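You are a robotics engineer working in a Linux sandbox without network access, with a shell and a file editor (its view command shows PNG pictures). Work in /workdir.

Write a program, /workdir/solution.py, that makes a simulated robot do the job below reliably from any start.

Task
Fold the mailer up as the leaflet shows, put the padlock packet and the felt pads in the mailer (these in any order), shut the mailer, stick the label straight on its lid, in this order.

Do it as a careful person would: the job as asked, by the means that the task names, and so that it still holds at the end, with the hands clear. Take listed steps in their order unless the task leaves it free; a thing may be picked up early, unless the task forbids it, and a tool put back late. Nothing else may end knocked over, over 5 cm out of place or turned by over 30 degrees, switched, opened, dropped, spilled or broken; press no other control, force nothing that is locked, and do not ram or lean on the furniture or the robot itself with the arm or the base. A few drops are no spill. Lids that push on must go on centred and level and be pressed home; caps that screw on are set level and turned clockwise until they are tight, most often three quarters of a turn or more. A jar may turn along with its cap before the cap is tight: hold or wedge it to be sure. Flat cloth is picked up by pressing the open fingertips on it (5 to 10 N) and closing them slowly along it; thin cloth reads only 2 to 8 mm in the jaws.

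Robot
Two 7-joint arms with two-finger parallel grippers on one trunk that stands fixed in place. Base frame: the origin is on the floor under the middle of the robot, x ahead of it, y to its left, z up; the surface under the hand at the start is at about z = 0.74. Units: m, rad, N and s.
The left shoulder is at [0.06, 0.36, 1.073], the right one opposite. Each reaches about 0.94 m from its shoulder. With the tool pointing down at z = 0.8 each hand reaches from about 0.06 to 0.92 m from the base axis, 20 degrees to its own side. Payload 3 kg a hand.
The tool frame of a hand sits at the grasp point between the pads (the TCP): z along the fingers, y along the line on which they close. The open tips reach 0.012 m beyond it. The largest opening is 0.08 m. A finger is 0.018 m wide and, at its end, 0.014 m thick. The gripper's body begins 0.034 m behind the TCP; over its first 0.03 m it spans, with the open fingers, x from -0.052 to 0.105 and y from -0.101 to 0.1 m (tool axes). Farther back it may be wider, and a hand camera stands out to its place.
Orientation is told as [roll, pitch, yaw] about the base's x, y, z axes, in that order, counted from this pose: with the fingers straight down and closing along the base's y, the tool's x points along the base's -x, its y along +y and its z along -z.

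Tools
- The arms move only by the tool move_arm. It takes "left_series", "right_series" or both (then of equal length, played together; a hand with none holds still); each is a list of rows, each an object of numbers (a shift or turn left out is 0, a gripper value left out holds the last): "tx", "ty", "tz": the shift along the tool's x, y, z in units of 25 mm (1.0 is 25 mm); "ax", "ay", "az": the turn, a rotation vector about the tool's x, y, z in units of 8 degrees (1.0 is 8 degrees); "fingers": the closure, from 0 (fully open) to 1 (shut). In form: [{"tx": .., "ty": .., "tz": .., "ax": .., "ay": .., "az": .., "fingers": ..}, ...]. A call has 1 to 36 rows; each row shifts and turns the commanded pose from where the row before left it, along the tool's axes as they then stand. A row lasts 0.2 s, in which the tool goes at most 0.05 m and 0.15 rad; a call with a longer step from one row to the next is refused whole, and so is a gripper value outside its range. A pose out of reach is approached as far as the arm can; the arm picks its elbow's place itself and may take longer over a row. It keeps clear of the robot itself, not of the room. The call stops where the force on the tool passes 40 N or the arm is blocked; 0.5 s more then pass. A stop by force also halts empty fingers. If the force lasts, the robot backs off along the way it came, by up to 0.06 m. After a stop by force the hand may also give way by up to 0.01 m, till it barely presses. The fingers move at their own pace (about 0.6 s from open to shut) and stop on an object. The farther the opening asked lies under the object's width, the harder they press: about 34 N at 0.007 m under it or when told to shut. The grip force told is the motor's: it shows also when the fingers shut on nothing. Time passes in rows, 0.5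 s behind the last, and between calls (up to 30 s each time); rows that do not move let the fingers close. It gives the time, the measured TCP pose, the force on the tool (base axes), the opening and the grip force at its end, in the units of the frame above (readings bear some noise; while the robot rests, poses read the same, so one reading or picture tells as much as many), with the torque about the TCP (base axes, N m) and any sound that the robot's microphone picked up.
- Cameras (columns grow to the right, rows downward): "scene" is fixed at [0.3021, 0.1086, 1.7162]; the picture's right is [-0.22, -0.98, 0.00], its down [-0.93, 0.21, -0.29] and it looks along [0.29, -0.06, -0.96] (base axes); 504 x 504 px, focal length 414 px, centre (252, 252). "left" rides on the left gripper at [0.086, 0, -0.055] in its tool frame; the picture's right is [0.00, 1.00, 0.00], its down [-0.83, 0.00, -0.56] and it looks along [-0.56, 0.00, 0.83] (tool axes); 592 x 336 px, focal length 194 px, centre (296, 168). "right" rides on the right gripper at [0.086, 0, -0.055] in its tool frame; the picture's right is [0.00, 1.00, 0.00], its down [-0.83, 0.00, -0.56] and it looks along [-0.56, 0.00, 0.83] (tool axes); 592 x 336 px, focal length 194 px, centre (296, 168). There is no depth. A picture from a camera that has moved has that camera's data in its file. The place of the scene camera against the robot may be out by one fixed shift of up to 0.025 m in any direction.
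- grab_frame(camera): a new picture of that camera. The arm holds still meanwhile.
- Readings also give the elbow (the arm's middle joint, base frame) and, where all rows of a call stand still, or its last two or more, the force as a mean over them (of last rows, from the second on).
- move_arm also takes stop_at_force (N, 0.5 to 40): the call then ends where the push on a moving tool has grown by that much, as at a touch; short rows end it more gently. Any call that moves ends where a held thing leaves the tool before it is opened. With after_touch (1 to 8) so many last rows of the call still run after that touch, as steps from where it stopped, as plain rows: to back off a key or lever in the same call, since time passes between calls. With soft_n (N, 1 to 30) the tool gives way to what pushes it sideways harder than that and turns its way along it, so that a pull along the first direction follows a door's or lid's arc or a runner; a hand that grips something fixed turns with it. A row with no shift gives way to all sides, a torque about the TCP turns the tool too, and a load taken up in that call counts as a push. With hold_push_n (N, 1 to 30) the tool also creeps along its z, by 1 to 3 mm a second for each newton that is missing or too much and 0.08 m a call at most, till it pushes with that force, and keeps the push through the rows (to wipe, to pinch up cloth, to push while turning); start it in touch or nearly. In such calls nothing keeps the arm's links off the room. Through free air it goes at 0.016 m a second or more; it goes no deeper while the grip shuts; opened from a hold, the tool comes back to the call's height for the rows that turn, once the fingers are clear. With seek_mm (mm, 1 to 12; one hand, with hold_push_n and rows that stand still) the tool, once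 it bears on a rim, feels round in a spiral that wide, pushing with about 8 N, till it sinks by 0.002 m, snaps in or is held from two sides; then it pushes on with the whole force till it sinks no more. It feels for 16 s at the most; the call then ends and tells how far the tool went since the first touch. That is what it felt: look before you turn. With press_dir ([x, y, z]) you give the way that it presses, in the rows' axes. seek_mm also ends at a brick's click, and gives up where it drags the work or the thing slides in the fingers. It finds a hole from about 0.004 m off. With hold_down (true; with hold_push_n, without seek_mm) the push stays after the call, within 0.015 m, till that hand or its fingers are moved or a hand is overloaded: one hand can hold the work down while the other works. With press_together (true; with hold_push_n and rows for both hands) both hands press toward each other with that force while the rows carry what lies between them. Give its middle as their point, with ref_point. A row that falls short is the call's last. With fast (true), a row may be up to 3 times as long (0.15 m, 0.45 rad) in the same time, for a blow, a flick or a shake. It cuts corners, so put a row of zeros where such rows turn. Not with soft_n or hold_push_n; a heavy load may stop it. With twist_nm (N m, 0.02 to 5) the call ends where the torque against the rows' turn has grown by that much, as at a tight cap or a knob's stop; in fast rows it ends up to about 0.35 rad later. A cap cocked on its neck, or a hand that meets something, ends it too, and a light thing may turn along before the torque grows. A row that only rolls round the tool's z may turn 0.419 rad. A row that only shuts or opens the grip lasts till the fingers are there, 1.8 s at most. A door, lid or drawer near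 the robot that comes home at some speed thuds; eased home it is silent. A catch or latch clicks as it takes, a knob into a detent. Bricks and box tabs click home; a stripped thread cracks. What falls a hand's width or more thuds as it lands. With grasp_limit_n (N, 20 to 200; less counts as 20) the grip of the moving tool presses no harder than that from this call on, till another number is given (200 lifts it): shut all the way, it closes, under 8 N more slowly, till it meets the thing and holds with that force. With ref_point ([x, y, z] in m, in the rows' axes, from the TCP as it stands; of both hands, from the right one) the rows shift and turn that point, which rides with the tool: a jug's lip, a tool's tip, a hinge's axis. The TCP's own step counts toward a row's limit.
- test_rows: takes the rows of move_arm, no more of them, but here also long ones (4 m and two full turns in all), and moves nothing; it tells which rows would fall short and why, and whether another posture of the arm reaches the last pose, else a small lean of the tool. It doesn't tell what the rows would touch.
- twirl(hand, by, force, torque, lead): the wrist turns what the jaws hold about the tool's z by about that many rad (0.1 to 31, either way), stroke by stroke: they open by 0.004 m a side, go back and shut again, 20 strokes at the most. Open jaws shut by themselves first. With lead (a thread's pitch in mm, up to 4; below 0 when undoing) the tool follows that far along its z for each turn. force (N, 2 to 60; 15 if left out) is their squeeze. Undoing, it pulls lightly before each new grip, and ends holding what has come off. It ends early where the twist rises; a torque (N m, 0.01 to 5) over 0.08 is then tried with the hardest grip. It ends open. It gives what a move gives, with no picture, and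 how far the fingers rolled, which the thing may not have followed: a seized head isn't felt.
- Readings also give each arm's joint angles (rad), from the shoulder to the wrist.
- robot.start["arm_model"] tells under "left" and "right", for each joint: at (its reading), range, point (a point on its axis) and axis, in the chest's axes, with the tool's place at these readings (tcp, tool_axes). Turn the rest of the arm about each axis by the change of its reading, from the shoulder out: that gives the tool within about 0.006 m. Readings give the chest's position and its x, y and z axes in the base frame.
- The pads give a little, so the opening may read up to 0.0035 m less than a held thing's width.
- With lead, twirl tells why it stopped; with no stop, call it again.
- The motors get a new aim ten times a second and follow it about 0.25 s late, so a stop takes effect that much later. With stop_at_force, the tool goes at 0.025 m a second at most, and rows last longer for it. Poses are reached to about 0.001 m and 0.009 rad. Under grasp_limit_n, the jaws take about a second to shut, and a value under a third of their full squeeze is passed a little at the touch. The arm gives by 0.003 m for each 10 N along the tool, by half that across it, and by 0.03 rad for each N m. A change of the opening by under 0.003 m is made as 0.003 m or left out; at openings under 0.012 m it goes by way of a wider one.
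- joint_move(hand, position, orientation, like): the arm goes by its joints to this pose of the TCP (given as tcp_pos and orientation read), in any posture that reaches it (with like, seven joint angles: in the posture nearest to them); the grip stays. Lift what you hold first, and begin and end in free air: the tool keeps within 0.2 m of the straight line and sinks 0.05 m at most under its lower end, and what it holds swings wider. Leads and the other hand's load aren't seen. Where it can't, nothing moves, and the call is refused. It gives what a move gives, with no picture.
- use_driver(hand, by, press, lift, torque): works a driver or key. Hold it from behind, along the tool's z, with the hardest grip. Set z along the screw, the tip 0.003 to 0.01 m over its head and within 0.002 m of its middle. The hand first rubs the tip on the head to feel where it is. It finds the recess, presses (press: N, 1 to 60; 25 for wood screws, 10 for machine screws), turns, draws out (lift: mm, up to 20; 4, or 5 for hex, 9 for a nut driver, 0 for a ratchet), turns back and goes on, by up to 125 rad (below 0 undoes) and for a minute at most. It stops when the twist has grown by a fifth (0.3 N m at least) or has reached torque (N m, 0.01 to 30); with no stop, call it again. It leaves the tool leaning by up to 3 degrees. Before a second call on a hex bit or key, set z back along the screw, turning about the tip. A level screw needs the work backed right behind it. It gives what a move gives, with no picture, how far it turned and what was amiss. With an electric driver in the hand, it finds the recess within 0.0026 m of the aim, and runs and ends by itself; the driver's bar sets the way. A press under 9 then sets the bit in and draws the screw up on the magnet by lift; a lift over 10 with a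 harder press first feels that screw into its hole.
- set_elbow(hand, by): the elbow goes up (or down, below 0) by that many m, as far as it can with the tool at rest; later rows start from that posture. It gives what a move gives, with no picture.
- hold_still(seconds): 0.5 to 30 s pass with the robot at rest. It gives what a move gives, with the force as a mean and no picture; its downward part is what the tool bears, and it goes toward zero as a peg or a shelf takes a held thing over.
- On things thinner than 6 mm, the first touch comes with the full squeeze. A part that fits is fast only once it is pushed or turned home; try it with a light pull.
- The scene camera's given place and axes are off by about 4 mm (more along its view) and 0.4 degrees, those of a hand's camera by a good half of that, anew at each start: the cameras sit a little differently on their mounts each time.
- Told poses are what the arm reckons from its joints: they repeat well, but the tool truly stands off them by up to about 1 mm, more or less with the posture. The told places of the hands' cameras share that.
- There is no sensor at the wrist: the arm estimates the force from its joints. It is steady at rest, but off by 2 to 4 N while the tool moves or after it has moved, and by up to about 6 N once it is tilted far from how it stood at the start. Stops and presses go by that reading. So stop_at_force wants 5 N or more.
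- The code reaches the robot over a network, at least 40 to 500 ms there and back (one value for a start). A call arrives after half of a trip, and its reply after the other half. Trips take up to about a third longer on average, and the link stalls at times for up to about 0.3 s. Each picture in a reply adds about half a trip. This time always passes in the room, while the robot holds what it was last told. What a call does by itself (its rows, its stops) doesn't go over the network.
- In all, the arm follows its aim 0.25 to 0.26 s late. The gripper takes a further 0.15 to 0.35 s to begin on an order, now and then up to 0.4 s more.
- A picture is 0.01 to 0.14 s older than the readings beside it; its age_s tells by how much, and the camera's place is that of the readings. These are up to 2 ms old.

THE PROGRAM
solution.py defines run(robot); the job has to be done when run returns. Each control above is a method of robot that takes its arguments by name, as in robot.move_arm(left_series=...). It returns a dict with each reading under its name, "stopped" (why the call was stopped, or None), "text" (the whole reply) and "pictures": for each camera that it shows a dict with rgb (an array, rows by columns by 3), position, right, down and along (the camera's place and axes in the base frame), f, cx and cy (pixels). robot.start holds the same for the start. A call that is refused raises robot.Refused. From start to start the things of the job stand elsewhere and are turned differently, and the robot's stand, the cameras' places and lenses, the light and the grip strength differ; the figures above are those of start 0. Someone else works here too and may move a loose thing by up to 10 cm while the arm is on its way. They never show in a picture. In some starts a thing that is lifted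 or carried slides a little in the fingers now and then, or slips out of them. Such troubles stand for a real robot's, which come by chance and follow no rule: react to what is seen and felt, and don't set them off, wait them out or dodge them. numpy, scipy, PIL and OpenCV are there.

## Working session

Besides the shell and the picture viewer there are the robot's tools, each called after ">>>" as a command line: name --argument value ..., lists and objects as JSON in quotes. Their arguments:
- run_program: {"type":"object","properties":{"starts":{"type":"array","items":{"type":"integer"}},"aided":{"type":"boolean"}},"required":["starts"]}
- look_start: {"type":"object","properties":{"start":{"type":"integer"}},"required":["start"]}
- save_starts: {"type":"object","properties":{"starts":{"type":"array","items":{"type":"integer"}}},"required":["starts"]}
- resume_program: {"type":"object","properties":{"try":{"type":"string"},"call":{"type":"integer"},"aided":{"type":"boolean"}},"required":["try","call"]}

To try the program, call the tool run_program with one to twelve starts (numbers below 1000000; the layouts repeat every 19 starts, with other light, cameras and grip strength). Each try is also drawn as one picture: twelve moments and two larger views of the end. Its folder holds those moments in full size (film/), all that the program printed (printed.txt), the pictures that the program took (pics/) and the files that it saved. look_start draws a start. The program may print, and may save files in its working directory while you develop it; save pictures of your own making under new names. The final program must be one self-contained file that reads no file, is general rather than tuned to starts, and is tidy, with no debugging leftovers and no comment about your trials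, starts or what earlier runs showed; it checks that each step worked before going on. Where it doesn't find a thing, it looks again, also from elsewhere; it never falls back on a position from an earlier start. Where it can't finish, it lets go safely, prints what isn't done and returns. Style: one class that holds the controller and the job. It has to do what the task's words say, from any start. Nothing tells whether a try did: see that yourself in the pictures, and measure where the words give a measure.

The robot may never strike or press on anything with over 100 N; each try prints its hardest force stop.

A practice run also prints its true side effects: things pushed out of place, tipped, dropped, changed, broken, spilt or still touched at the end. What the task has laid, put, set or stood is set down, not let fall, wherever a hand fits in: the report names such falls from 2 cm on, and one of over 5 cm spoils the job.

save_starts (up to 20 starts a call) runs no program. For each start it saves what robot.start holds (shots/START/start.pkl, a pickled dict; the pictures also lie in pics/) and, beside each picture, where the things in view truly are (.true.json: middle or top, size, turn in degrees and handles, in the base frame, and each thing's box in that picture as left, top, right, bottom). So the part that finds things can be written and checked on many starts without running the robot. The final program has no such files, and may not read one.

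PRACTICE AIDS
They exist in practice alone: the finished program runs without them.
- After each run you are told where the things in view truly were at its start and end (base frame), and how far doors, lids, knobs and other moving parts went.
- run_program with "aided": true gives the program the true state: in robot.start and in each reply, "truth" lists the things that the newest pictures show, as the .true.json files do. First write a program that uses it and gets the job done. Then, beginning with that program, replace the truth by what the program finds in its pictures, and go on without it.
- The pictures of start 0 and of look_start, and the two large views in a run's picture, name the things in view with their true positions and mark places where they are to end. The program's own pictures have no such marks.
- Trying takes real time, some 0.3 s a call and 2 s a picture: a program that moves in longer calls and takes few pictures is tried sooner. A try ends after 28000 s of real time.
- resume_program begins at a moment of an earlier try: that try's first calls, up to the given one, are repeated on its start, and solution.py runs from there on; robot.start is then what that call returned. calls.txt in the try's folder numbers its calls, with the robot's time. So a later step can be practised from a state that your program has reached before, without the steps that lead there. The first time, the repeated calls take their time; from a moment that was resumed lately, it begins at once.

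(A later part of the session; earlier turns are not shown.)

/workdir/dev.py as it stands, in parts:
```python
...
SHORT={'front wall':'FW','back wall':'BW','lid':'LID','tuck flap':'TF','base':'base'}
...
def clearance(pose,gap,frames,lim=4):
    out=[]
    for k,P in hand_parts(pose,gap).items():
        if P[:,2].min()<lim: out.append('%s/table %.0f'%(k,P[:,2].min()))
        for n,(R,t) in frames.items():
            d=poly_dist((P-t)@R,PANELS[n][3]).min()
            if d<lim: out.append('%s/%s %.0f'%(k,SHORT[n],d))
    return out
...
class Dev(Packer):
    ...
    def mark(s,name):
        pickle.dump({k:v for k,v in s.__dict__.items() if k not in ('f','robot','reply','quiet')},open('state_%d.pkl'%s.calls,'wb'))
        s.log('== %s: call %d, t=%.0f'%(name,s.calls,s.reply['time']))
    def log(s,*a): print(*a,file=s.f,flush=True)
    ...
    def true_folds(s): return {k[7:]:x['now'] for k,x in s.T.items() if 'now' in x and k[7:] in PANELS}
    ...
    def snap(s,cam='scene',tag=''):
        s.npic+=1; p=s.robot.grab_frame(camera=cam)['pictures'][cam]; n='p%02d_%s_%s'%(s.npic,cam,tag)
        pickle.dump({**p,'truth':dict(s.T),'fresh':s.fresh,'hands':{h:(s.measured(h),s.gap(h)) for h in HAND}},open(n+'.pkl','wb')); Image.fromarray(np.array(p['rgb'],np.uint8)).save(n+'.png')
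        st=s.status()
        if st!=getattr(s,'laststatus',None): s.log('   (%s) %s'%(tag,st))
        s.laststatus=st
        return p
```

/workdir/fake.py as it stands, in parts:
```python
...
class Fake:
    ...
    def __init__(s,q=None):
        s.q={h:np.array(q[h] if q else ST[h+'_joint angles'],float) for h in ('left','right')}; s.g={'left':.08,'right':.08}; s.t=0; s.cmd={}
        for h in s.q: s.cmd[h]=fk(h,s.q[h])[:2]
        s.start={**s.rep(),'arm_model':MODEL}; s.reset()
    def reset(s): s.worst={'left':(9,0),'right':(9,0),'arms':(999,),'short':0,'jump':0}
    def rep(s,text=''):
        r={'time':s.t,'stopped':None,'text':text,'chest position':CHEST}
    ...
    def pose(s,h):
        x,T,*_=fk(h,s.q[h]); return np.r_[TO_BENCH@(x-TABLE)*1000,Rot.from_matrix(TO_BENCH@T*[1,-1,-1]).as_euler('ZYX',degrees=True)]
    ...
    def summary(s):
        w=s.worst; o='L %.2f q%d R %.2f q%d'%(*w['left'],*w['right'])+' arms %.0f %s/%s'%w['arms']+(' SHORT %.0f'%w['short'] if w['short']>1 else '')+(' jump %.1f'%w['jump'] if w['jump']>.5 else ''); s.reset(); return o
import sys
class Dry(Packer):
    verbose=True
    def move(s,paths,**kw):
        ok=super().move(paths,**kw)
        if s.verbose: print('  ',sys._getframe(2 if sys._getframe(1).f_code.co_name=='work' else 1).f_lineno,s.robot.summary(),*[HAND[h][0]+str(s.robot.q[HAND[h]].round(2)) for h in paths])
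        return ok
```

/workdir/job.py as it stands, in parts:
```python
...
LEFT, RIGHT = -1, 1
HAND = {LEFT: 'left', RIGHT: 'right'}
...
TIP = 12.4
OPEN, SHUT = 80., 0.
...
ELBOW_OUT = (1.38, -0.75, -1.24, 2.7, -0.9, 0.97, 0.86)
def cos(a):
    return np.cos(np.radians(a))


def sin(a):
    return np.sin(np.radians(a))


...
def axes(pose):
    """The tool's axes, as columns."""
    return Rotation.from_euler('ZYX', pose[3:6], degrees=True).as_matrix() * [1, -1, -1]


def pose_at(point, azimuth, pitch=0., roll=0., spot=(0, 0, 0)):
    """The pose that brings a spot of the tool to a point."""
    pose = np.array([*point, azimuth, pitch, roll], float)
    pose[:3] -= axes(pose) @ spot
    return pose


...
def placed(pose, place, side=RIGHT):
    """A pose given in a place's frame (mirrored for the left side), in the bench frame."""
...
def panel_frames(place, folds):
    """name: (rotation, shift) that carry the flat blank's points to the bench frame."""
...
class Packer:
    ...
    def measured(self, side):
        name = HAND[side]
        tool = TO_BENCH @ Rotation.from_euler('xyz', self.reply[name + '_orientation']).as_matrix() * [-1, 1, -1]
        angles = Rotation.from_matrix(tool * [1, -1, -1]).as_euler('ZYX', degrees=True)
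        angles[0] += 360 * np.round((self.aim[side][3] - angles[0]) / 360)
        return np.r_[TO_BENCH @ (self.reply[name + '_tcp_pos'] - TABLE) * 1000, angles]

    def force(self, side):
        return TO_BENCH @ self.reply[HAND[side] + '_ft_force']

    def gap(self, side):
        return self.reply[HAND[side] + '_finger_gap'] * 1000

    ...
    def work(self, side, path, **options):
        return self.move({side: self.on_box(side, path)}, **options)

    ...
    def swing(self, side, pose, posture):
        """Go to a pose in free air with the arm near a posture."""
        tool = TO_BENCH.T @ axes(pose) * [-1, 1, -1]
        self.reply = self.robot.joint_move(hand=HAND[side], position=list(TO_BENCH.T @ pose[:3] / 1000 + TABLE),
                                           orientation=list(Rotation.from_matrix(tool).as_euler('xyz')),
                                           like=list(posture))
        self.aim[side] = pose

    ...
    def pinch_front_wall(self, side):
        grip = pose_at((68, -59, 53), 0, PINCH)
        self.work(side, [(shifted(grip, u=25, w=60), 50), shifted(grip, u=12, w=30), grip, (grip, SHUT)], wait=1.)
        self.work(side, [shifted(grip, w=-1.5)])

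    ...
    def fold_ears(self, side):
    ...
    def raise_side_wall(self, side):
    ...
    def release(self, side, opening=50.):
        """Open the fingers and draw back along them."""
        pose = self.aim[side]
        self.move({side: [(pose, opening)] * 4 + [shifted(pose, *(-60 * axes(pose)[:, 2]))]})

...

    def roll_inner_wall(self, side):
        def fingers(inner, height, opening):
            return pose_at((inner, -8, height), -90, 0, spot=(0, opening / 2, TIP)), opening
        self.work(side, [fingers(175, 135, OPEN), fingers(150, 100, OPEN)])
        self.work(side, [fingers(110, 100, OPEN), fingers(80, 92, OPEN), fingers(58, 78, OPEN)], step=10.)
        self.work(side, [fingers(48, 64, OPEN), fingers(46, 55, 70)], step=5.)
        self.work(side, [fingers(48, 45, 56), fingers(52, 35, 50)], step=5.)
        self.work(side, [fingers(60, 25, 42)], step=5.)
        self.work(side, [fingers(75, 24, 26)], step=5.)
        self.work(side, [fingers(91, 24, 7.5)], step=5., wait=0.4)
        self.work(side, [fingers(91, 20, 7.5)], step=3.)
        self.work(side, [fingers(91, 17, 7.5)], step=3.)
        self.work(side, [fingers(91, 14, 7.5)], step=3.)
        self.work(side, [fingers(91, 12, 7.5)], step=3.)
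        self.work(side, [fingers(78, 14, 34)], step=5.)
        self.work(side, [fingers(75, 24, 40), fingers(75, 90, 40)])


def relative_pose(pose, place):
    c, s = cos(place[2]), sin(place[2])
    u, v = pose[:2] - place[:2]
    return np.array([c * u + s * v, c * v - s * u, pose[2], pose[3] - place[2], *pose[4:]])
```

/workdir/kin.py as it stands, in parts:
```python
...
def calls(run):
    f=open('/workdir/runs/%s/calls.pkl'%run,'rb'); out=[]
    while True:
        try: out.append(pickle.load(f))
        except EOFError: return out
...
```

```bash
cd /workdir; for r in 026 027; do echo "#### $r";  cat runs/${r}_start14/log.txt | tail -n +9 | cut -c1-200 | sed 's/{.*}//'; done; python3 - <<'E'
import pickle
p=pickle.load(open('/workdir/runs/031_start14/p07_right_.pkl','rb')) if False else None
import glob
f=sorted(glob.glob('/workdir/runs/031_start14/p*.pkl'))[-1]; p=pickle.load(open(f,'rb'))
for k in ('mailer right inner wall','mailer right wall top','mailer right outer wall','mailer right front ear','mailer'): print(p['truth'][k])
E
```

```text
#### 026
205.5 352 R[81 -8 37] g41.8 
        ~lBE=-7 rBE=89 rWT=61 rIW=84 ~lFE=-12 rFE=90 rOW=88 BW=91 FW=86 LID=-12 box[-0 1 2|0] t0
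207.2 353 R[88 -8 36] g26.6 
        ~lBE=-7 rBE=90 rWT=60 rIW=99 ~lFE=-12 rFE=89 rOW=88 BW=91 FW=86 LID=-12 box[-0 2 2|0] t0
208.5 354 R[87 -8 34] e[-1 1 4|0] F[1 0 13] g26.8 
        ~lBE=-7 rBE=90 rWT=66 rIW=93 ~lFE=-12 rFE=89 rOW=88 BW=91 FW=86 LID=-11 box[-0 2 1|0] t0
209.9 355 R[90 -8 34] e[-1 0 4|0] F[2 -1 13] g18.6 
        ~lBE=-7 rBE=90 rWT=72 rIW=97 ~lFE=-12 rFE=90 rOW=89 BW=91 FW=86 LID=-11 box[-0 2 2|0] t0
211.2 356 R[93 -7 34] e[-2 1 4|0] F[0 1 12] g13.6 
        ~lBE=-7 rBE=90 rWT=72 rIW=103 ~lFE=-12 rFE=90 rOW=90 BW=91 FW=86 LID=-11 box[-0 2 1|0] t0
212.5 357 R[93 -7 34] e[-1 1 7|0] F[1 -1 17] g13.2 
        ~lBE=-7 rBE=90 rWT=71 rIW=103 ~lFE=-12 rFE=90 rOW=90 BW=91 FW=86 LID=-11 box[-0 2 1|0] t0
213.8 358 R[96 -8 102] g40.2
        ~lBE=-7 rBE=89 rWT=39 rIW=59 ~lFE=-12 rFE=88 rOW=51 BW=90 FW=86 LID=-12 TF=3 box[2 -3 3|0] t1
   () lBE=-7 rBE=89 rWT=39 rIW=59 ~lFE=-12 rFE=88 rOW=51 BW=90 FW=86 LID=-12 TF=3 box[2 -3 3|0] t1
216.9 330 L[-60 94 272]
        ~lBE=-7 rBE=89 rWT=39 rIW=59 lFE=-12 rFE=88 rOW=51 BW=81 FW=86 LID=-13 box[2 -3 1|1] t0
== rolled: call 88, t=217
#### 027
205.5 352 R[81 -8 38] g41.6 
        ~lBE=-7 rBE=89 rWT=61 rIW=84 ~lFE=-12 rFE=90 rOW=88 BW=91 FW=86 LID=-12 box[-0 2 2|0] t0
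207.5 353 R[88 -8 37] g24.8 
        ~lBE=-7 rBE=90 rWT=58 rIW=102 ~lFE=-12 rFE=90 rOW=89 BW=91 FW=86 LID=-12 box[-0 2 2|0] t0
209.0 354 R[95 -8 36] g10.6 
        ~lBE=-7 rBE=90 rWT=59 rIW=119 ~lFE=-12 rFE=90 rOW=90 BW=91 FW=86 LID=-11 box[1 2 2|0] t0
210.1 355 R[95 -7 35] e[-0 1 3|0] F[3 -1 7] g10.6 
        ~lBE=-7 rBE=90 rWT=60 rIW=118 ~lFE=-12 rFE=90 rOW=90 BW=91 FW=86 LID=-12 box[-0 2 1|0] t0
211.1 356 R[95 -7 34] e[-0 1 5|0] F[3 0 14] g11.2 
        ~lBE=-7 rBE=90 rWT=68 rIW=109 ~lFE=-12 rFE=90 rOW=90 BW=91 FW=86 LID=-12 box[-0 2 1|0] t0
212.0 357 R[95 -7 34] e[-0 1 8|1] F[3 -1 20] g11.2 
        ~lBE=-7 rBE=90 rWT=70 rIW=108 ~lFE=-12 rFE=90 rOW=90 BW=91 FW=86 LID=-11 box[-0 2 1|0] t0
212.9 358 R[95 -7 34] e[-0 1 9|1] F[4 -3 27] g11.2 
214.8 359 R[95 -7 34] e[-0 1 9|1] F[4 -2 26] g10.4 
        ~lBE=-7 rBE=90 rWT=70 rIW=108 ~lFE=-12 rFE=90 rOW=90 BW=91 FW=86 LID=-11 box[-0 2 2|0] t0
216.2 360 R[96 -7 102] g40.4
        ~lBE=-7 rBE=89 rWT=38 rIW=65 ~lFE=-12 rFE=88 rOW=51 BW=91 FW=86 LID=-12 TF=2 box[2 0 2|0] t0
   () lBE=-7 rBE=89 rWT=38 rIW=65 ~lFE=-12 rFE=88 rOW=51 BW=91 FW=86 LID=-12 TF=2 box[2 0 2|0] t0
219.0 330 L[-61 95 273]
        ~lBE=-7 rBE=89 rWT=38 rIW=64 lFE=-12 rFE=88 rOW=51 BW=81 FW=86 LID=-13 box[1 -1 1|0] t0
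== rolled: call 90, t=219
{'name': 'mailer right inner wall', 'centre': [0.412, -0.155, 0.812], 'handles': [[0.414, -0.134, 0.821]], 'moves': 'turns', 'axis': [-0.99, 0.1, 0.0], 'pivot': [0.409, -0.183, 0.799], 'now': 68.1, 'shut_open': [90.0, 0.0]}
{'name': 'mailer right wall top', 'centre': [0.409, -0.183, 0.796], 'moves': 'turns', 'axis': [-0.99, 0.1, 0.0], 'pivot': [0.409, -0.183, 0.793], 'now': 36.4, 'shut_open': [90.0, 0.0]}
{'name': 'mailer right outer wall', 'centre': [0.411, -0.164, 0.768], 'moves': 'turns', 'axis': [-0.99, 0.1, 0.0], 'pivot': [0.413, -0.145, 0.743], 'now': 51.5, 'shut_open': [90.0, 0.0]}
{'name': 'mailer right front ear', 'centre': [0.381, -0.138, 0.773], 'handles': [[0.401, -0.141, 0.769]], 'moves': 'turns', 'axis': [0.0, 0.01, 1.0], 'pivot': [0.355, -0.135, 0.775], 'now': 89.0, 'shut_open': [90.0, 0.0]}
{'name': 'mailer', 'centre': [0.423, -0.047, 0.742], 'size': [0.196, 0.118, 0.003], 'yaw': -96.0, 'tilt': 0, 'foot_top_z': [0.74, 0.744]}
```

```bash
cd /workdir; python3 - <<'E'
from kin import *
for r in ('026','027','028','031'):
    print(r)
    C=calls(r+'_start14')
    for k,kw,rep in C[-12:]:
        if k=='move_arm' and 'right_series' in kw:
            f=kw['right_series'][-1].get('fingers')
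            print('  cmd %.1f gap %.1f grip %.1f'%((1-f)*80 if f is not None else -1,rep['right_finger_gap']*1000,rep['right_grip_force']),np.round(rep['right_ft_force'],1),np.round(rep['right_wrist_torque'],2),[l for l in rep['text'].split('\n') if 'ound' in l or 'lick' in l])
E
```

```text
026
  cmd 70.0 gap 69.6 grip 0.1 [ 0.5 -3.1  2.3] [0.22 0.2  0.02] []
  cmd 50.0 gap 49.6 grip 0.3 [ 2.5 -1.4  3.7] [0.15 0.37 0.05] []
  cmd 42.0 gap 41.8 grip 0.4 [0.5 0.3 2.9] [-0.15  0.06  0.06] []
  cmd 26.0 gap 26.6 grip 1.2 [-0.1  0.4 -0.4] [-0.08  0.12 -0.16] []
  cmd 26.0 gap 26.8 grip 2.3 [ 0.2 -0.9 12.7] [ 0.03  0.36 -0.1 ] []
  cmd 18.0 gap 18.6 grip 4.3 [-1.1 -2.1 13.4] [-0.06  0.16 -0.02] []
  cmd 9.0 gap 13.6 grip 15.8 [ 0.9 -0.4 12.3] [0.22 0.54 0.04] []
  cmd 9.0 gap 13.2 grip 12.7 [-0.7 -1.1 16.8] [ 0.19  0.24 -0.07] []
  cmd 40.0 gap 40.2 grip 0.0 [ 1.  -1.5  0.7] [ 0.05  0.06 -0.12] []
027
  cmd 42.0 gap 41.6 grip 0.0 [0.7 0.8 2.7] [-0.19 -0.01  0.03] []
  cmd 26.0 gap 24.8 grip 2.1 [ 0.8 -2.9  0.9] [ 0.31  0.22 -0.14] []
  cmd 10.0 gap 10.6 grip 1.6 [-0.7 -0.5  1.1] [ 0.04  0.14 -0.01] []
  cmd 10.0 gap 10.6 grip 1.5 [-1.4 -3.2  7.3] [0.35 0.12 0.08] []
  cmd 10.0 gap 11.2 grip 2.7 [ 0.2 -2.8 14.4] [ 0.15 -0.04  0.  ] []
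  cmd 10.0 gap 11.2 grip 3.1 [-1.3 -3.1 19.5] [ 0.1  -0.15  0.01] []
  cmd 10.0 gap 11.2 grip 2.9 [-2.7 -4.2 27.4] [0.13 0.03 0.  ] []
  cmd 0.0 gap 10.4 grip 22.0 [-2.5 -4.2 26.5] [-0.08 -0.19 -0.05] []
  cmd 40.0 gap 40.4 grip 0.1 [ 2.5 -0.7 -0.9] [-0.11  0.42 -0.07] []
028
  cmd 42.0 gap 41.8 grip 0.1 [ 0.2 -0.1  2. ] [-0.05  0.04  0.05] []
  cmd 26.0 gap 26.6 grip 1.7 [-1.5  0.8  0.3] [-0.03 -0.04  0.04] []
  cmd 7.5 gap 9.0 grip 5.6 [ 1.3 -1.2  0.4] [ 0.15  0.48 -0.16] []
  cmd 7.5 gap 9.0 grip 5.8 [-0.4 -2.   8.1] [ 0.15  0.14 -0.09] []
  cmd 7.5 gap 9.0 grip 5.0 [-2.2 -2.7 15.1] [ 0.08  0.12 -0.06] []
  cmd 7.5 gap 9.4 grip 5.6 [-3.5 -4.8 22.8] [-0.01 -0.1  -0.09] []
  cmd 7.5 gap 9.6 grip 5.9 [-2.4 -6.2 27.5] [ 0.05  0.06 -0.03] []
  cmd 34.0 gap 34.6 grip 0.1 [-2.7 -5.8 23.8] [ 0.36 -0.05  0.  ] []
  cmd 40.0 gap 39.6 grip 0.1 [ 0.3 -0.8  0.2] [ 0.09  0.17 -0.12] []
031
  cmd 50.0 gap 50.4 grip 0.2 [ 0.9 -2.7  1.6] [0.32 0.14 0.02] []
  cmd 42.0 gap 41.6 grip 0.2 [ 0.  -0.8  3.9] [ 0.11 -0.06  0.11] []
  cmd 26.0 gap 26.4 grip 1.6 [ 0.8 -1.1  1.1] [ 0.13  0.26 -0.02] []
  cmd 7.5 gap 9.0 grip 13.3 [ 1.3 -0.3  0.1] [-0.08  0.12  0.03] []
  cmd 7.5 gap 9.0 grip 12.6 [-2.5  0.7  8.9] [-0.03  0.01  0.06] []
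  cmd 7.5 gap 9.0 grip 12.6 [-4.9 -0.8 18.3] [-0.01 -0.1   0.03] []
  cmd 7.5 gap 9.0 grip 13.3 [-6.2 -1.8 24.8] [-0.06 -0.09  0.04] []
  cmd 7.5 gap 9.0 grip 13.5 [-6.7 -2.5 30. ] [-0.17 -0.14  0.11] []
  cmd 34.0 gap 34.2 grip 0.3 [-1.7 -0.6 19.8] [ 0.12 -0.2  -0.04] []
  cmd 40.0 gap 40.2 grip 0.0 [-0.7 -1.1  0.1] [ 0.23  0.15 -0.05] []
```

```bash
cd /workdir; python3 - <<'E'
s=open('dev.py').read()
s+='''    def tab(s,side=RIGHT):
        f=s.true_folds(); n=HAND[side]; a,b,c=[f[n+' '+k] for k in ('outer wall','wall top','inner wall')]
        p=np.array([98.3,1.5])
        for L,t in ((62.9,a),(6.9,a+b),(63.9,a+b+c)): p=p+L*np.array([cos(t),sin(t)])
        s.log('      TAB OW %.1f WT %.1f IW %.1f -> u %.1f w %.1f  FE %.1f BE %.1f FW %.1f BW %.1f %s'%(a,b,c,*p,f[n+' front ear'],f[n+' back ear'],f['front wall'],f['back wall'],''.join('~' for k in ('outer wall','wall top','inner wall') if 'mailer '+n+' '+k not in s.fresh)))
'''
open('dev.py','w').write(s)
E
cat > solution.py <<'E'
import sys; sys.path.insert(0,'/workdir')
from dev import *
def run(robot):
    c=Dev(robot,resume=('031_start14',76))
    side=RIGHT
    def fingers(inner, height, opening):
        return pose_at((inner, -8, height), -90, 0, spot=(0, opening / 2, TIP)), opening
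    c.quiet=True
    c.work(side, [fingers(175, 135, OPEN), fingers(150, 100, OPEN)])
    c.work(side, [fingers(110, 100, OPEN), fingers(80, 92, OPEN), fingers(58, 78, OPEN)], step=10.)
    c.work(side, [fingers(48, 64, OPEN), fingers(46, 55, 70),fingers(48, 45, 56), fingers(52, 35, 50),fingers(60, 25, 42),fingers(75, 25, 26)], step=5.)
    c.tab()
    def at(w,o,u=94.8): return pose_at((u,-8,w),-90,0,spot=(0,0,TIP)),o
    def rep(t):
        c.log(t,'w %.1f gap %.1f grip %.1f F'%(c.measured(side)[2]-TIP,c.gap(side),c.reply['right_grip_force']),c.force(side).round(0),[l for l in c.reply['text'].split('\n') if 'lick' in l or 'ound' in l]); c.tab()
    for o in (8.5,0,6.5,9.3):
        c.work(side,[at(25,o)],step=5.,wait=1.); rep('closed %.1f'%o)
        for w in (20,16,12)+((10,) if o==0 else ()):
            c.work(side,[at(w,o)],step=3.); rep(' press %d'%w)
        if c.true_folds()['right wall top']>80: break
        c.work(side,[at(25,o)],step=5.)
        c.work(side,[at(25,22,89)],step=5.,wait=.4); rep('opened')
    c.snap('right'); c.snap()
    c.mark('end')
E
```

```text
(no output)
```

>>> resume_program --try "031_start14" --call 76 --aided true

```text
start 14: the program ran to its end; ended at 248 s after 30 calls; force stops 1, the hardest at 40 N; side effects: order flap is still touched; order right side is still touched; order right inner is still touched; picture: runs/032_start14/film.png
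truly, at the start (base frame, m): mailer middle [0.485, -0.03, 0.741], turned -91.0 degrees; padlock packet middle [0.571, 0.37, 0.765], turned -161.0 degrees; mailer inside top [0.489, -0.03, 0.743], turned -91.0 degrees; felt pads middle [0.598, 0.274, 0.763], turned -170.0 degrees; address label middle [0.606, -0.434, 0.815], turned -88.0 degrees; mailer left inner wall middle [0.49, 0.169, 0.741], turned to 0.0 degrees (shut 90.0, open 0.0); mailer left wall top middle [0.489, 0.135, 0.741], turned to 0.0 degrees (shut 90.0, open 0.0); order board middle [0.585, 0.322, 0.747], turned -165.0 degrees; mailer left outer wall middle [0.488, 0.1, 0.741], turned to -0.0 degrees (shut 90.0, open 0.0); mailer left back ear middle [0.577, 0.089, 0.741], turned to 0.0 degrees (shut 90.0, open 0.0); mailer right lid wing middle [0.662, -0.145, 0.741], turned to 0.0 degrees (shut 90.0, open 0.0); mailer right back ear middle [0.571, -0.153, 0.741], turned to 0.0 degrees (shut 90.0, open 0.0); mailer right wall top middle [0.481, -0.195, 0.741], turned to 0.0 degrees (shut 90.0, open 0.0); mailer right inner wall middle [0.48, -0.229, 0.741], turned to 0.0 degrees (shut 90.0, open 0.0); mailer left front ear middle [0.399, 0.093, 0.741], turned to -0.0 degrees (shut 90.0, open 0.0); mailer left lid wing middle [0.668, 0.076, 0.741], turned to 0.0 degrees (shut 90.0, open 0.0)
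truly, at the end (base frame, m): mailer middle [0.423, -0.045, 0.742], turned -96.0 degrees; padlock packet middle [0.571, 0.37, 0.765], turned -161.0 degrees; felt pads middle [0.598, 0.274, 0.763], turned -170.0 degrees; address label middle [0.606, -0.434, 0.815], turned -88.0 degrees; mailer right inner wall middle [0.414, -0.129, 0.779], turned to 107.0 degrees (shut 90.0, open 0.0); mailer right outer wall middle [0.413, -0.144, 0.773], turned to 89.0 degrees (shut 90.0, open 0.0); mailer right front ear middle [0.381, -0.136, 0.772], turned to 89.5 degrees (shut 90.0, open 0.0); mailer right wall top middle [0.413, -0.141, 0.807], turned to 56.0 degrees (shut 90.0, open 0.0); mailer tuck flap middle [0.504, -0.054, 0.945], turned to 1.7 degrees (shut 90.0, open 0.0); mailer front wall middle [0.364, -0.039, 0.773], turned to 89.9 degrees (shut 90.0, open 0.0); mailer lid middle [0.49, -0.052, 0.861], turned to -11.5 degrees (shut 90.0, open 0.0); mailer back wall middle [0.481, -0.051, 0.773], turned to 91.3 degrees (shut 90.0, open 0.0); mailer right lid wing middle [0.479, -0.162, 0.862], turned to 0.7 degrees (shut 90.0, open 0.0); mailer left lid wing middle [0.502, 0.058, 0.862], turned to 0.0 degrees (shut 90.0, open 0.0); mailer left back ear middle [0.497, 0.069, 0.772], turned to -7.0 degrees (shut 90.0, open 0.0); mailer left front ear middle [0.362, 0.079, 0.772], turned to -33.0 degrees (shut 90.0, open 0.0)
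truly, parts that move: mailer left inner wall turns from 90 (shut) to 0 (open) degrees: 0 at the start, 0 to 0.5 on the way, 0.5 at the end; mailer left wall top turns from 90 (shut) to 0 (open) degrees: 0 at the start, 0 to 0.8 on the way, 0.8 at the end; mailer left outer wall turns from 90 (shut) to 0 (open) degrees: -0 at the start, -0 to 7.2 on the way, 0.6 at the end; mailer left back ear turns from 90 (shut) to 0 (open) degrees: 0 at the start, -9.9 to 0 on the way, -7 at the end; mailer right lid wing turns from 90 (shut) to 0 (open) degrees: 0 at the start, 0 to 0.7 on the way, 0.7 at the end; mailer right back ear turns from 90 (shut) to 0 (open) degrees: 0 at the start, -9.9 to 158.4 on the way, 89.5 at the end; mailer right wall top turns from 90 (shut) to 0 (open) degrees: 0 at the start, -0.3 to 69.3 on the way, 56 at the end; mailer right inner wall turns from 90 (shut) to 0 (open) degrees: 0 at the start, 0 to 121.3 on the way, 107 at the end
```

```bash
cd /workdir; ./show 2 1 | cut -c1-230
```

```text
/workdir/runs/032_start14/
      TAB OW 88.5 WT 57.0 IW 101.9 -> u 69.7 w 9.3  FE 89.4 BE 89.5 FW 89.7 BW 91.4 
closed 8.5 w 24.3 gap 9.0 grip 10.7 F [ 3. -1.  1.] []
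      TAB OW 90.4 WT 59.3 IW 120.2 -> u 91.8 w 4.0  FE 90.0 BE 90.0 FW 89.7 BW 91.4 
 press 20 w 23.0 gap 9.0 grip 11.1 F [ 2. -2.  6.] []
      TAB OW 90.4 WT 59.7 IW 119.9 -> u 91.9 w 3.9  FE 90.0 BE 90.0 FW 89.7 BW 91.4 
 press 16 w 22.6 gap 9.0 grip 10.5 F [ 5. -5. 18.] []
      TAB OW 90.4 WT 60.3 IW 119.2 -> u 91.7 w 3.9  FE 90.0 BE 90.0 FW 89.7 BW 91.4 
 press 12 w 21.8 gap 9.0 grip 11.2 F [ 7. -4. 29.] []
      TAB OW 90.3 WT 63.7 IW 116.0 -> u 91.8 w 3.5  FE 89.8 BE 89.8 FW 89.7 BW 91.4 
opened w 26.0 gap 21.4 grip 1.7 F [0. 1. 2.] []
      TAB OW 89.1 WT 52.0 IW 111.3 -> u 74.6 w 7.8  FE 89.5 BE 89.5 FW 89.7 BW 91.4 
closed 0.0 w 25.6 gap 8.8 grip 22.5 F [ 1. -2.  0.] []
      TAB OW 90.4 WT 58.1 IW 121.3 -> u 91.8 w 4.1  FE 89.9 BE 89.9 FW 89.8 BW 91.4 
 press 20 w 24.8 gap 8.8 grip 21.5 F [-0. -5. 11.] []
      TAB OW 90.4 WT 58.8 IW 120.7 -> u 91.8 w 4.0  FE 89.9 BE 89.9 FW 89.8 BW 91.4 
 press 16 w 24.6 gap 8.8 grip 22.1 F [ 1. -8. 24.] []
      TAB OW 90.4 WT 59.7 IW 119.9 -> u 91.9 w 3.9  FE 90.0 BE 90.0 FW 89.8 BW 91.4 
 press 12 w 22.9 gap 9.0 grip 22.0 F [ 3. -7. 32.] []
      TAB OW 90.4 WT 60.5 IW 119.1 -> u 91.8 w 3.9  FE 90.0 BE 90.0 FW 89.8 BW 91.4 
 press 10 w 22.0 gap 8.8 grip 22.6 F [ 5. -6. 38.] []
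      TAB OW 90.3 WT 61.9 IW 117.8 -> u 91.9 w 3.7  FE 89.9 BE 89.9 FW 89.8 BW 91.4 
opened w 25.2 gap 22.2 grip 0.3 F [1. 2. 2.] []
      TAB OW 89.2 WT 51.6 IW 111.7 -> u 74.6 w 7.8  FE 89.5 BE 89.5 FW 89.8 BW 91.4 
closed 6.5 w 23.8 gap 9.0 grip 11.3 F [-0.  1.  2.] []
      TAB OW 90.4 WT 58.4 IW 121.0 -> u 91.7 w 4.1  FE 90.0 BE 90.0 FW 89.8 BW 91.4 
 press 20 w 23.3 gap 9.0 grip 11.9 F [-0. -2. 13.] []
      TAB OW 90.4 WT 59.7 IW 119.9 -> u 91.9 w 3.9  FE 90.0 BE 90.0 FW 89.9 BW 91.4 
 press 16 w 22.2 gap 9.0 grip 12.2 F [ 3. -1. 21.] []
      TAB OW 90.4 WT 61.6 IW 118.0 -> u 91.8 w 3.7  FE 89.9 BE 89.9 FW 89.9 BW 91.4 
 press 12 w 21.7 gap 9.2 grip 11.4 F [ 4. -3. 30.] []
      TAB OW 90.1 WT 67.0 IW 112.9 -> u 91.8 w 3.2  FE 89.7 BE 89.7 FW 89.9 BW 91.3 
opened w 25.2 gap 21.8 grip 0.3 F [1. 0. 2.] []
      TAB OW 89.1 WT 54.1 IW 109.3 -> u 74.5 w 7.6  FE 89.5 BE 89.5 FW 89.9 BW 91.3 
closed 9.3 w 24.4 gap 9.6 grip 2.2 F [ 0.  2. -0.] []
      TAB OW 90.4 WT 58.7 IW 119.9 -> u 90.8 w 4.1  FE 90.0 BE 90.0 FW 89.9 BW 91.4 
 press 20 w 22.4 gap 9.6 grip 1.6 F [-1. -0.  7.] []
      TAB OW 90.4 WT 60.2 IW 118.8 -> u 91.2 w 3.9  FE 90.0 BE 89.9 FW 89.9 BW 91.4 
 press 16 w 21.6 gap 10.0 grip 2.8 F [ 2. -1. 17.] []
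      TAB OW 90.0 WT 68.5 IW 110.4 -> u 90.7 w 3.0  FE 89.6 BE 89.6 FW 89.9 BW 91.3 
 press 12 w 21.4 gap 10.2 grip 3.9 F [ 4. -4. 30.] []
      TAB OW 89.9 WT 69.3 IW 109.5 -> u 90.5 w 3.0  FE 89.6 BE 89.6 FW 89.9 BW 91.3 
opened w 25.0 gap 22.0 grip 1.1 F [2. 1. 1.] []
      TAB OW 89.0 WT 56.0 IW 107.0 -> u 74.0 w 7.6  FE 89.5 BE 89.5 FW 89.9 BW 91.3 
   () lBE=-7 rBE=90 rWT=56 rIW=107 ~lFE=-33 rFE=90 rOW=89 BW=91 FW=90 LID=-12 TF=2 box[-1 1 2|0] t0
   () lBE=-7 ~rBE=90 rWT=56 rIW=107 lFE=-33 rFE=90 rOW=89 BW=91 FW=90 LID=-12 TF=2 box[-1 1 2|0] t0
== end: call 106, t=248
```

```bash
cd /workdir; python3 -c "
from job import *
print(axes(np.array([0,0,0,-90,0,6.])))"
cat > solution.py <<'E'
import sys; sys.path.insert(0,'/workdir')
from dev import *
def run(robot):
    c=Dev(robot,resume=('031_start14',76))
    side=RIGHT
    def fingers(inner, height, opening,roll=0):
        return pose_at((inner, -8, height), -90, 0, roll, spot=(0, opening / 2, TIP)), opening
    r=6 if axes(np.array([0,0,0,-90,0,6.]))[0,2]>0 else -6
    c.quiet=True
    c.work(side, [fingers(175, 135, OPEN), fingers(150, 100, OPEN)])
    c.work(side, [fingers(110, 100, OPEN), fingers(80, 92, OPEN), fingers(58, 78, OPEN)], step=10.)
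    c.work(side, [fingers(48, 64, OPEN), fingers(46, 55, 70),fingers(48, 45, 56), fingers(52, 35, 50),fingers(60, 25, 42),fingers(75, 25, 28,r)], step=5.)
    c.tab()
    def rep(t):
        c.log(t,'w %.1f gap %.1f grip %.1f F'%(c.measured(side)[2]-TIP,c.gap(side),c.reply['right_grip_force']),c.force(side).round(0),[l for l in c.reply['text'].split('\n') if 'lick' in l or 'ound' in l]); c.tab()
    for o in (12.5,11.5,13.5,10.5):
        u=90.3+(13.7-o)/2
        c.work(side,[fingers(u,25,o,r)],step=5.,wait=1.); rep('closed %.1f'%o)
        for w in (20,16,12):
            c.work(side,[fingers(u,w,o,r)],step=3.); rep(' press %d'%w)
        if c.true_folds()['right wall top']>80: break
        c.work(side,[fingers(u,25,o,r)],step=5.)
        c.work(side,[fingers(78,25,26,r)],step=5.,wait=.4); rep('opened')
    c.work(side,[fingers(78,20,34,r),fingers(78,30,34,r),fingers(78,90,34,r)],step=10.); rep('out')
    c.release(LEFT,80); rep('released')
    c.snap('right'); c.snap()
    c.mark('end')
E
```

```text
[[ 1.66533454e-16 -9.94521895e-01  1.04528463e-01]
 [-1.00000000e+00 -1.66533454e-16  2.08166817e-17]
 [ 0.00000000e+00 -1.04528463e-01 -9.94521895e-01]]
```

>>> resume_program --try "031_start14" --call 76 --aided true

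```text
start 14: the program ran to its end; ended at 245 s after 29 calls; force stops 0; side effects: none; picture: runs/033_start14/film.png
truly, at the start (base frame, m): mailer middle [0.485, -0.03, 0.741], turned -91.0 degrees; padlock packet middle [0.571, 0.37, 0.765], turned -161.0 degrees; mailer inside top [0.489, -0.03, 0.743], turned -91.0 degrees; felt pads middle [0.598, 0.274, 0.763], turned -170.0 degrees; address label middle [0.606, -0.434, 0.815], turned -88.0 degrees; mailer left inner wall middle [0.49, 0.169, 0.741], turned to 0.0 degrees (shut 90.0, open 0.0); mailer left wall top middle [0.489, 0.135, 0.741], turned to 0.0 degrees (shut 90.0, open 0.0); order board middle [0.585, 0.322, 0.747], turned -165.0 degrees; mailer left outer wall middle [0.488, 0.1, 0.741], turned to -0.0 degrees (shut 90.0, open 0.0); mailer left back ear middle [0.577, 0.089, 0.741], turned to 0.0 degrees (shut 90.0, open 0.0); mailer right lid wing middle [0.662, -0.145, 0.741], turned to 0.0 degrees (shut 90.0, open 0.0); mailer right back ear middle [0.571, -0.153, 0.741], turned to 0.0 degrees (shut 90.0, open 0.0); mailer right wall top middle [0.481, -0.195, 0.741], turned to 0.0 degrees (shut 90.0, open 0.0); mailer right inner wall middle [0.48, -0.229, 0.741], turned to 0.0 degrees (shut 90.0, open 0.0); mailer left front ear middle [0.399, 0.093, 0.741], turned to -0.0 degrees (shut 90.0, open 0.0); mailer left lid wing middle [0.668, 0.076, 0.741], turned to 0.0 degrees (shut 90.0, open 0.0)
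truly, at the end (base frame, m): mailer middle [0.423, -0.046, 0.741], turned -96.0 degrees; padlock packet middle [0.571, 0.37, 0.765], turned -161.0 degrees; mailer inside top [0.427, -0.047, 0.743], turned -96.0 degrees; felt pads middle [0.598, 0.274, 0.763], turned -170.0 degrees; address label middle [0.606, -0.434, 0.815], turned -88.0 degrees; mailer right wall top middle [0.414, -0.141, 0.805], turned to 80.8 degrees (shut 90.0, open 0.0); mailer right inner wall middle [0.414, -0.137, 0.775], turned to 98.5 degrees (shut 90.0, open 0.0); mailer right outer wall middle [0.414, -0.144, 0.773], turned to 89.6 degrees (shut 90.0, open 0.0); mailer right front ear middle [0.381, -0.138, 0.772], turned to 89.5 degrees (shut 90.0, open 0.0); mailer right lid wing middle [0.481, -0.163, 0.861], turned to 0.7 degrees (shut 90.0, open 0.0); mailer right back ear middle [0.446, -0.144, 0.771], turned to 89.5 degrees (shut 90.0, open 0.0); mailer tuck flap middle [0.509, -0.055, 0.944], turned to 1.4 degrees (shut 90.0, open 0.0); mailer lid middle [0.492, -0.053, 0.861], turned to -12.8 degrees (shut 90.0, open 0.0); mailer front wall middle [0.364, -0.04, 0.773], turned to 89.7 degrees (shut 90.0, open 0.0); mailer back wall middle [0.481, -0.052, 0.773], turned to 91.1 degrees (shut 90.0, open 0.0); mailer left lid wing middle [0.503, 0.057, 0.861], turned to 0.0 degrees (shut 90.0, open 0.0)
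truly, parts that move: mailer left inner wall turns from 90 (shut) to 0 (open) degrees: 0 at the start, 0 to 0 on the way, 0 at the end; mailer left wall top turns from 90 (shut) to 0 (open) degrees: 0 at the start, 0 to 0 on the way, 0 at the end; mailer left outer wall turns from 90 (shut) to 0 (open) degrees: -0 at the start, -0 to -0 on the way, -0 at the end; mailer left back ear turns from 90 (shut) to 0 (open) degrees: 0 at the start, -7 to 0 on the way, -7 at the end; mailer right lid wing turns from 90 (shut) to 0 (open) degrees: 0 at the start, 0 to 0.7 on the way, 0.7 at the end; mailer right back ear turns from 90 (shut) to 0 (open) degrees: 0 at the start, 0 to 91 on the way, 89.5 at the end; mailer right wall top turns from 90 (shut) to 0 (open) degrees: 0 at the start, 0 to 81.2 on the way, 80.8 at the end; mailer right inner wall turns from 90 (shut) to 0 (open) degrees: 0 at the start, 0 to 120.1 on the way, 98.5 at the end
```

```bash
cd /workdir; ./show 2 1 | cut -c1-230
```

```text
/workdir/runs/033_start14/
      TAB OW 88.6 WT 56.1 IW 103.0 -> u 70.0 w 9.2  FE 89.4 BE 89.5 FW 89.7 BW 91.4 
closed 12.5 w 25.5 gap 13.2 grip 0.9 F [-1.  1.  2.] []
      TAB OW 90.4 WT 57.0 IW 120.1 -> u 89.3 w 4.3  FE 90.0 BE 89.9 FW 89.7 BW 91.4 
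 press 20 w 22.6 gap 13.2 grip 0.4 F [-2. -0.  8.] []
      TAB OW 90.3 WT 57.9 IW 119.1 -> u 89.1 w 4.2  FE 89.8 BE 89.8 FW 89.7 BW 91.4 
 press 16 w 21.3 gap 13.6 grip 5.2 F [-2. -3. 15.] []
      TAB OW 89.8 WT 69.5 IW 107.2 -> u 88.2 w 3.1  FE 89.5 BE 89.6 FW 89.7 BW 91.3 
 press 12 w 21.2 gap 13.8 grip 4.9 F [ 1. -6. 29.] []
      TAB OW 89.8 WT 69.7 IW 107.1 -> u 88.3 w 3.0  FE 89.6 BE 89.6 FW 89.7 BW 91.3 
216.4 22 R[96 -8 37] g10.0/22N {f+/rIW 0, f-/rFE 1, f-/rOW 0, f-/rWT 0} STOP stopped in row 3 (right hand): the held thing left the tool; the commanded pose is now the measured one
        ~lBE=-7 rBE=90 rWT=65 rIW=115 ~lFE=-33 rFE=90 rOW=90 BW=91 FW=90 LID=-11 TF=2 box[2 1 3|0] t1
opened w 26.3 gap 26.4 grip 0.6 F [2. 1. 2.] []
      TAB OW 88.8 WT 58.2 IW 103.4 -> u 72.4 w 7.9  FE 89.5 BE 89.5 FW 89.7 BW 91.2 
closed 11.5 w 25.7 gap 11.6 grip 0.7 F [1. 1. 0.] []
      TAB OW 90.3 WT 60.7 IW 117.7 -> u 90.5 w 3.9  FE 89.8 BE 89.8 FW 89.7 BW 91.4 
 press 20 w 22.4 gap 11.6 grip 0.4 F [-1.  1.  5.] []
      TAB OW 90.2 WT 63.2 IW 116.1 -> u 91.4 w 3.6  FE 89.8 BE 89.8 FW 89.7 BW 91.4 
 press 16 w 21.6 gap 12.0 grip 1.9 F [ 1. -2. 15.] []
      TAB OW 90.0 WT 68.5 IW 110.5 -> u 90.8 w 3.0  FE 89.6 BE 89.6 FW 89.7 BW 91.3 
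 press 12 w 21.3 gap 12.4 grip 2.9 F [ 5. -3. 28.] []
      TAB OW 89.9 WT 70.3 IW 108.6 -> u 90.6 w 2.9  FE 89.6 BE 89.6 FW 89.7 BW 91.3 
opened w 26.6 gap 26.0 grip 1.1 F [1. 0. 1.] []
      TAB OW 88.9 WT 57.6 IW 105.3 -> u 73.8 w 7.5  FE 89.5 BE 89.5 FW 89.7 BW 91.2 
closed 13.5 w 26.0 gap 13.4 grip 0.8 F [-1.  3.  1.] []
      TAB OW 90.2 WT 60.7 IW 116.9 -> u 89.6 w 3.9  FE 89.8 BE 89.7 FW 89.7 BW 91.2 
 press 20 w 22.4 gap 13.2 grip 0.5 F [1. 1. 5.] []
      TAB OW 90.1 WT 63.2 IW 114.7 -> u 89.8 w 3.6  FE 89.7 BE 89.7 FW 89.7 BW 91.2 
 press 16 w 21.7 gap 13.2 grip 0.0 F [ 3. -0. 16.] []
      TAB OW 89.9 WT 69.5 IW 108.7 -> u 89.8 w 3.0  FE 89.6 BE 89.6 FW 89.7 BW 91.2 
 press 12 w 21.5 gap 13.2 grip 0.0 F [ 4. -7. 31.] []
      TAB OW 89.9 WT 70.0 IW 108.1 -> u 89.7 w 2.9  FE 89.6 BE 89.6 FW 89.7 BW 91.2 
opened w 26.5 gap 26.8 grip 0.5 F [-1.  0.  0.] []
      TAB OW 88.9 WT 58.8 IW 104.3 -> u 73.9 w 7.3  FE 89.5 BE 89.5 FW 89.7 BW 91.2 
closed 10.5 w 25.6 gap 10.6 grip 1.7 F [0. 1. 0.] []
      TAB OW 90.4 WT 61.6 IW 118.0 -> u 91.8 w 3.7  FE 89.9 BE 89.9 FW 89.7 BW 91.3 
 press 20 w 22.5 gap 10.8 grip 2.7 F [ 1. -0.  4.] []
      TAB OW 90.3 WT 61.8 IW 117.9 -> u 91.9 w 3.7  FE 89.9 BE 89.9 FW 89.7 BW 91.3 
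 press 16 w 21.8 gap 11.0 grip 3.8 F [ 2. -0. 16.] []
      TAB OW 90.1 WT 67.6 IW 112.3 -> u 91.8 w 3.1  FE 89.7 BE 89.7 FW 89.7 BW 91.3 
 press 12 w 20.4 gap 11.8 grip 5.5 F [ 5. -2. 24.] ['heard: click, click']
      TAB OW 89.7 WT 81.2 IW 98.5 -> u 91.1 w 1.6  FE 89.5 BE 89.5 FW 89.7 BW 91.2 
out w 91.0 gap 33.8 grip 0.2 F [ 1.  0. -0.] []
      TAB OW 89.6 WT 80.8 IW 98.5 -> u 90.7 w 1.7  FE 89.5 BE 89.5 FW 89.7 BW 91.1 
released w 90.8 gap 33.8 grip 0.2 F [1. 2. 0.] []
      TAB OW 89.6 WT 80.8 IW 98.5 -> u 90.7 w 1.7  FE 89.5 BE 89.5 FW 89.7 BW 91.1 
   () ~lBE=-7 rBE=90 rWT=81 rIW=98 ~lFE=-33 rFE=90 rOW=90 BW=91 FW=90 LID=-13 box[-0 1 1|0] t0
== end: call 105, t=245
```

```bash
cd /workdir; python3 - <<'E'
s=open('job.py').read()
a=s.index("    def roll_inner_wall"); b=s.index("def relative_pose")
s=s[:a]+'''    def roll_inner_wall(self, side):
        def fingers(inner, height, opening, roll=0.):
            return pose_at((inner, -8, height), -90, 0, roll, spot=(0, opening / 2, TIP)), opening
        self.work(side, [fingers(175, 135, OPEN), fingers(150, 100, OPEN)])
        self.work(side, [fingers(110, 100, OPEN), fingers(80, 92, OPEN), fingers(58, 78, OPEN)], step=10.)
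        self.work(side, [fingers(48, 64, OPEN), fingers(46, 55, 70), fingers(48, 45, 56), fingers(52, 35, 50),
                         fingers(60, 26, 42)], step=5.)
        for opening in (10.2, 9.4, 11., 8.6):
            self.work(side, [fingers(75, 26, 28, 6), fingers(90.5, 26, opening, 6)], step=5., wait=0.8)
            self.work(side, [fingers(90.5, 10.5, opening, 6)], step=2.5)
            clicked = 'click' in self.reply['text']
            self.work(side, [fingers(84, 12, 24, 6)], step=5., wait=0.4)
            if clicked:
                break
            self.work(side, [fingers(80, 26, 28, 6)], step=5.)
        self.work(side, [fingers(80, 30, 30), fingers(80, 90, 30)])
        return clicked


'''+s[b:]
open('job.py','w').write(s)
s=open('fake.py').read()
s=s[:s.index('class Dry')]+'''class Dry(Packer):
    verbose=True; folds=None; skip=(); lim=6; joints=False
    def move(s,paths,**kw):
        s.robot.watch=s.watch if s.folds is not None else None; s.near={}
        ok=super().move(paths,**kw)
        if s.verbose: print('  ',sys._getframe(2 if sys._getframe(1).f_code.co_name=='work' else 1).f_lineno,s.robot.summary(),*[HAND[h][0]+str(s.robot.q[HAND[h]].round(2)) for h in paths if s.joints],
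            ' '.join('%s %.0f'%kv for kv in s.near.items()))
        return ok
    def watch(s,h):
        fr={k:v for k,v in panel_frames(s.box,s.folds).items() if dev.SHORT[k] not in s.skip}
        for c in dev.clearance(s.robot.pose(h),s.robot.g[h]*1000,fr,s.lim):
            k,d=c.split(); k=h[0]+':'+k; s.near[k]=min(s.near.get(k,99),float(d))
LONG={v:k for k,v in dev.SHORT.items()}
def F(**kw): return {LONG[k]:v for k,v in kw.items()}
def state(run,n):
    """joint angles and aims after a mark"""
    d=pickle.load(open('/workdir/runs/%s/state_%d.pkl'%(run,n),'rb')); rep=[c for c in calls(run) if 'left_tcp_pos' in c[2]][-1][2]
    c=Dry(Fake({h:rep[h+'_joint angles'] for h in ('left','right')})); c.box=d['box']; return c
'''
s=s.replace("            s.t+=.2\n","            s.t+=.2\n            for h in s.q:\n                if h+'_series' in kw and getattr(s,'watch',None): s.watch(h)\n")
open('fake.py','w').write(s)
E
cat > t3.py <<'E'
from fake import *
c=state('033_start14',105)
c.box=np.array([60,470,0.])
for s in HAND: c.swing(s,placed(np.array([280,430,200,-90,0,0.]),(0,0,0),s),ELBOW_OUT)
c.folds=F(FW=90,BW=91,LID=-13,rOW=90,rWT=85,rIW=95,rFE=90,rBE=90,lFE=-33,lBE=-7); c.skip=('lFE','lBE')
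print('pinch'); c.pinch_front_wall(RIGHT)
print('ears'); c.fold_ears(LEFT)
c.skip=('lFE','lBE','lOW','lIW','lWT')
print('raise'); c.raise_side_wall(LEFT)
print('roll'); c.roll_inner_wall(LEFT)
E
python3 t3.py | cut -c1-200
```

```text
pinch
   274 L 0.34 q4 R 0.28 q4 arms 300 body/block r:f+/FW 0 r:f-/FW 0
   275 L 0.34 q4 R 0.48 q4 arms 300 body/block r:f+/FW 0 r:f-/FW 0
ears
   290 L 0.34 q4 R 0.48 q4 arms 171 block/block l:block/lWG 0 l:body/lWG 6
   291 L 0.14 q1 R 0.48 q4 arms 9 body/block l:block/lWG 0 l:body/lWG 0 l:body/FW 5 l:block/LID 6
   292 L 0.22 q1 R 0.48 q4 arms 23 body/block l:body/lWG 2
   294 L 0.39 q1 R 0.48 q4 arms 79 body/block l:body/LID 0 l:body/lWG 0
   295 L 0.22 q1 R 0.48 q4 arms 60 body/block l:block/lWG 0 l:body/LID 3 l:body/lWG 3 l:block/LID 5 l:f-/BW 4
   296 L 0.26 q1 R 0.48 q4 arms 64 body/block l:block/lWG 0
   298 L 0.41 q1 R 0.48 q4 arms 92 body/block 
   299 L 0.27 q1 R 0.48 q4 arms 50 body/block 
   300 L 0.29 q1 R 0.48 q4 arms 59 body/block 
raise
   319 L 0.40 q4 R 0.45 q4 arms 120 body/block r:f+/FW 0 r:f-/FW 0 r:f-/rIW 0 r:f+/rIW 3 r:f-/rWT 0 r:f+/rWT 3 r:f+/rFE 3 r:f-/rFE 3 r:f+/rOW 5 r:f-/rOW 5
   321 L 0.45 q4 R 0.45 q4 arms 243 block/block 
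   322 L 0.50 q4 R 0.46 q4 arms 209 block/block r:f+/FW 0 r:f+/rFE 6 r:f+/rWT 4 r:f+/rIW 3 r:f-/FW 0 r:f-/rFE 6 r:f-/rWT 3 r:f-/rIW 2
   324 L 0.50 q2 R 0.48 q4 arms 136 f-/block l:body/lWG 0
   325 L 0.40 q1 R 0.48 q4 arms 79 block/block l:body/lWG 0 l:body/LID 0 l:body/TF 2
   326 L 0.30 q1 R 0.48 q4 arms 52 block/block l:body/LID 0 l:body/TF 2 l:body/lWG 0
   327 L 0.32 q1 R 0.48 q4 arms 58 block/block l:body/LID 0 l:body/TF 2 l:body/lWG 0
roll
   350 L 0.52 q4 R 0.48 q4 arms 132 body/block 
   351 L 0.27 q1 R 0.48 q4 arms 45 body/block 
   352 L 0.13 q1 R 0.48 q4 arms 17 body/block 
   355 L 0.09 q1 R 0.48 q4 arms 15 body/block 
   356 L 0.08 q1 R 0.48 q4 arms 22 body/block 
   358 L 0.08 q1 R 0.48 q4 arms 25 body/block 
   361 L 0.09 q1 R 0.48 q4 arms 20 body/block 
   355 L 0.09 q1 R 0.48 q4 arms 15 body/block 
   356 L 0.08 q1 R 0.48 q4 arms 22 body/block 
   358 L 0.08 q1 R 0.48 q4 arms 25 body/block 
   361 L 0.09 q1 R 0.48 q4 arms 20 body/block 
   355 L 0.09 q1 R 0.48 q4 arms 15 body/block 
   356 L 0.08 q1 R 0.48 q4 arms 23 body/block 
   358 L 0.08 q1 R 0.48 q4 arms 25 body/block 
   361 L 0.09 q1 R 0.48 q4 arms 20 body/block 
   355 L 0.09 q1 R 0.48 q4 arms 15 body/block 
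   356 L 0.08 q1 R 0.48 q4 arms 21 body/block 
   358 L 0.08 q1 R 0.48 q4 arms 25 body/block 
   361 L 0.09 q1 R 0.48 q4 arms 20 body/block 
   362 L 0.17 q1 R 0.48 q4 arms 32 body/block 
```

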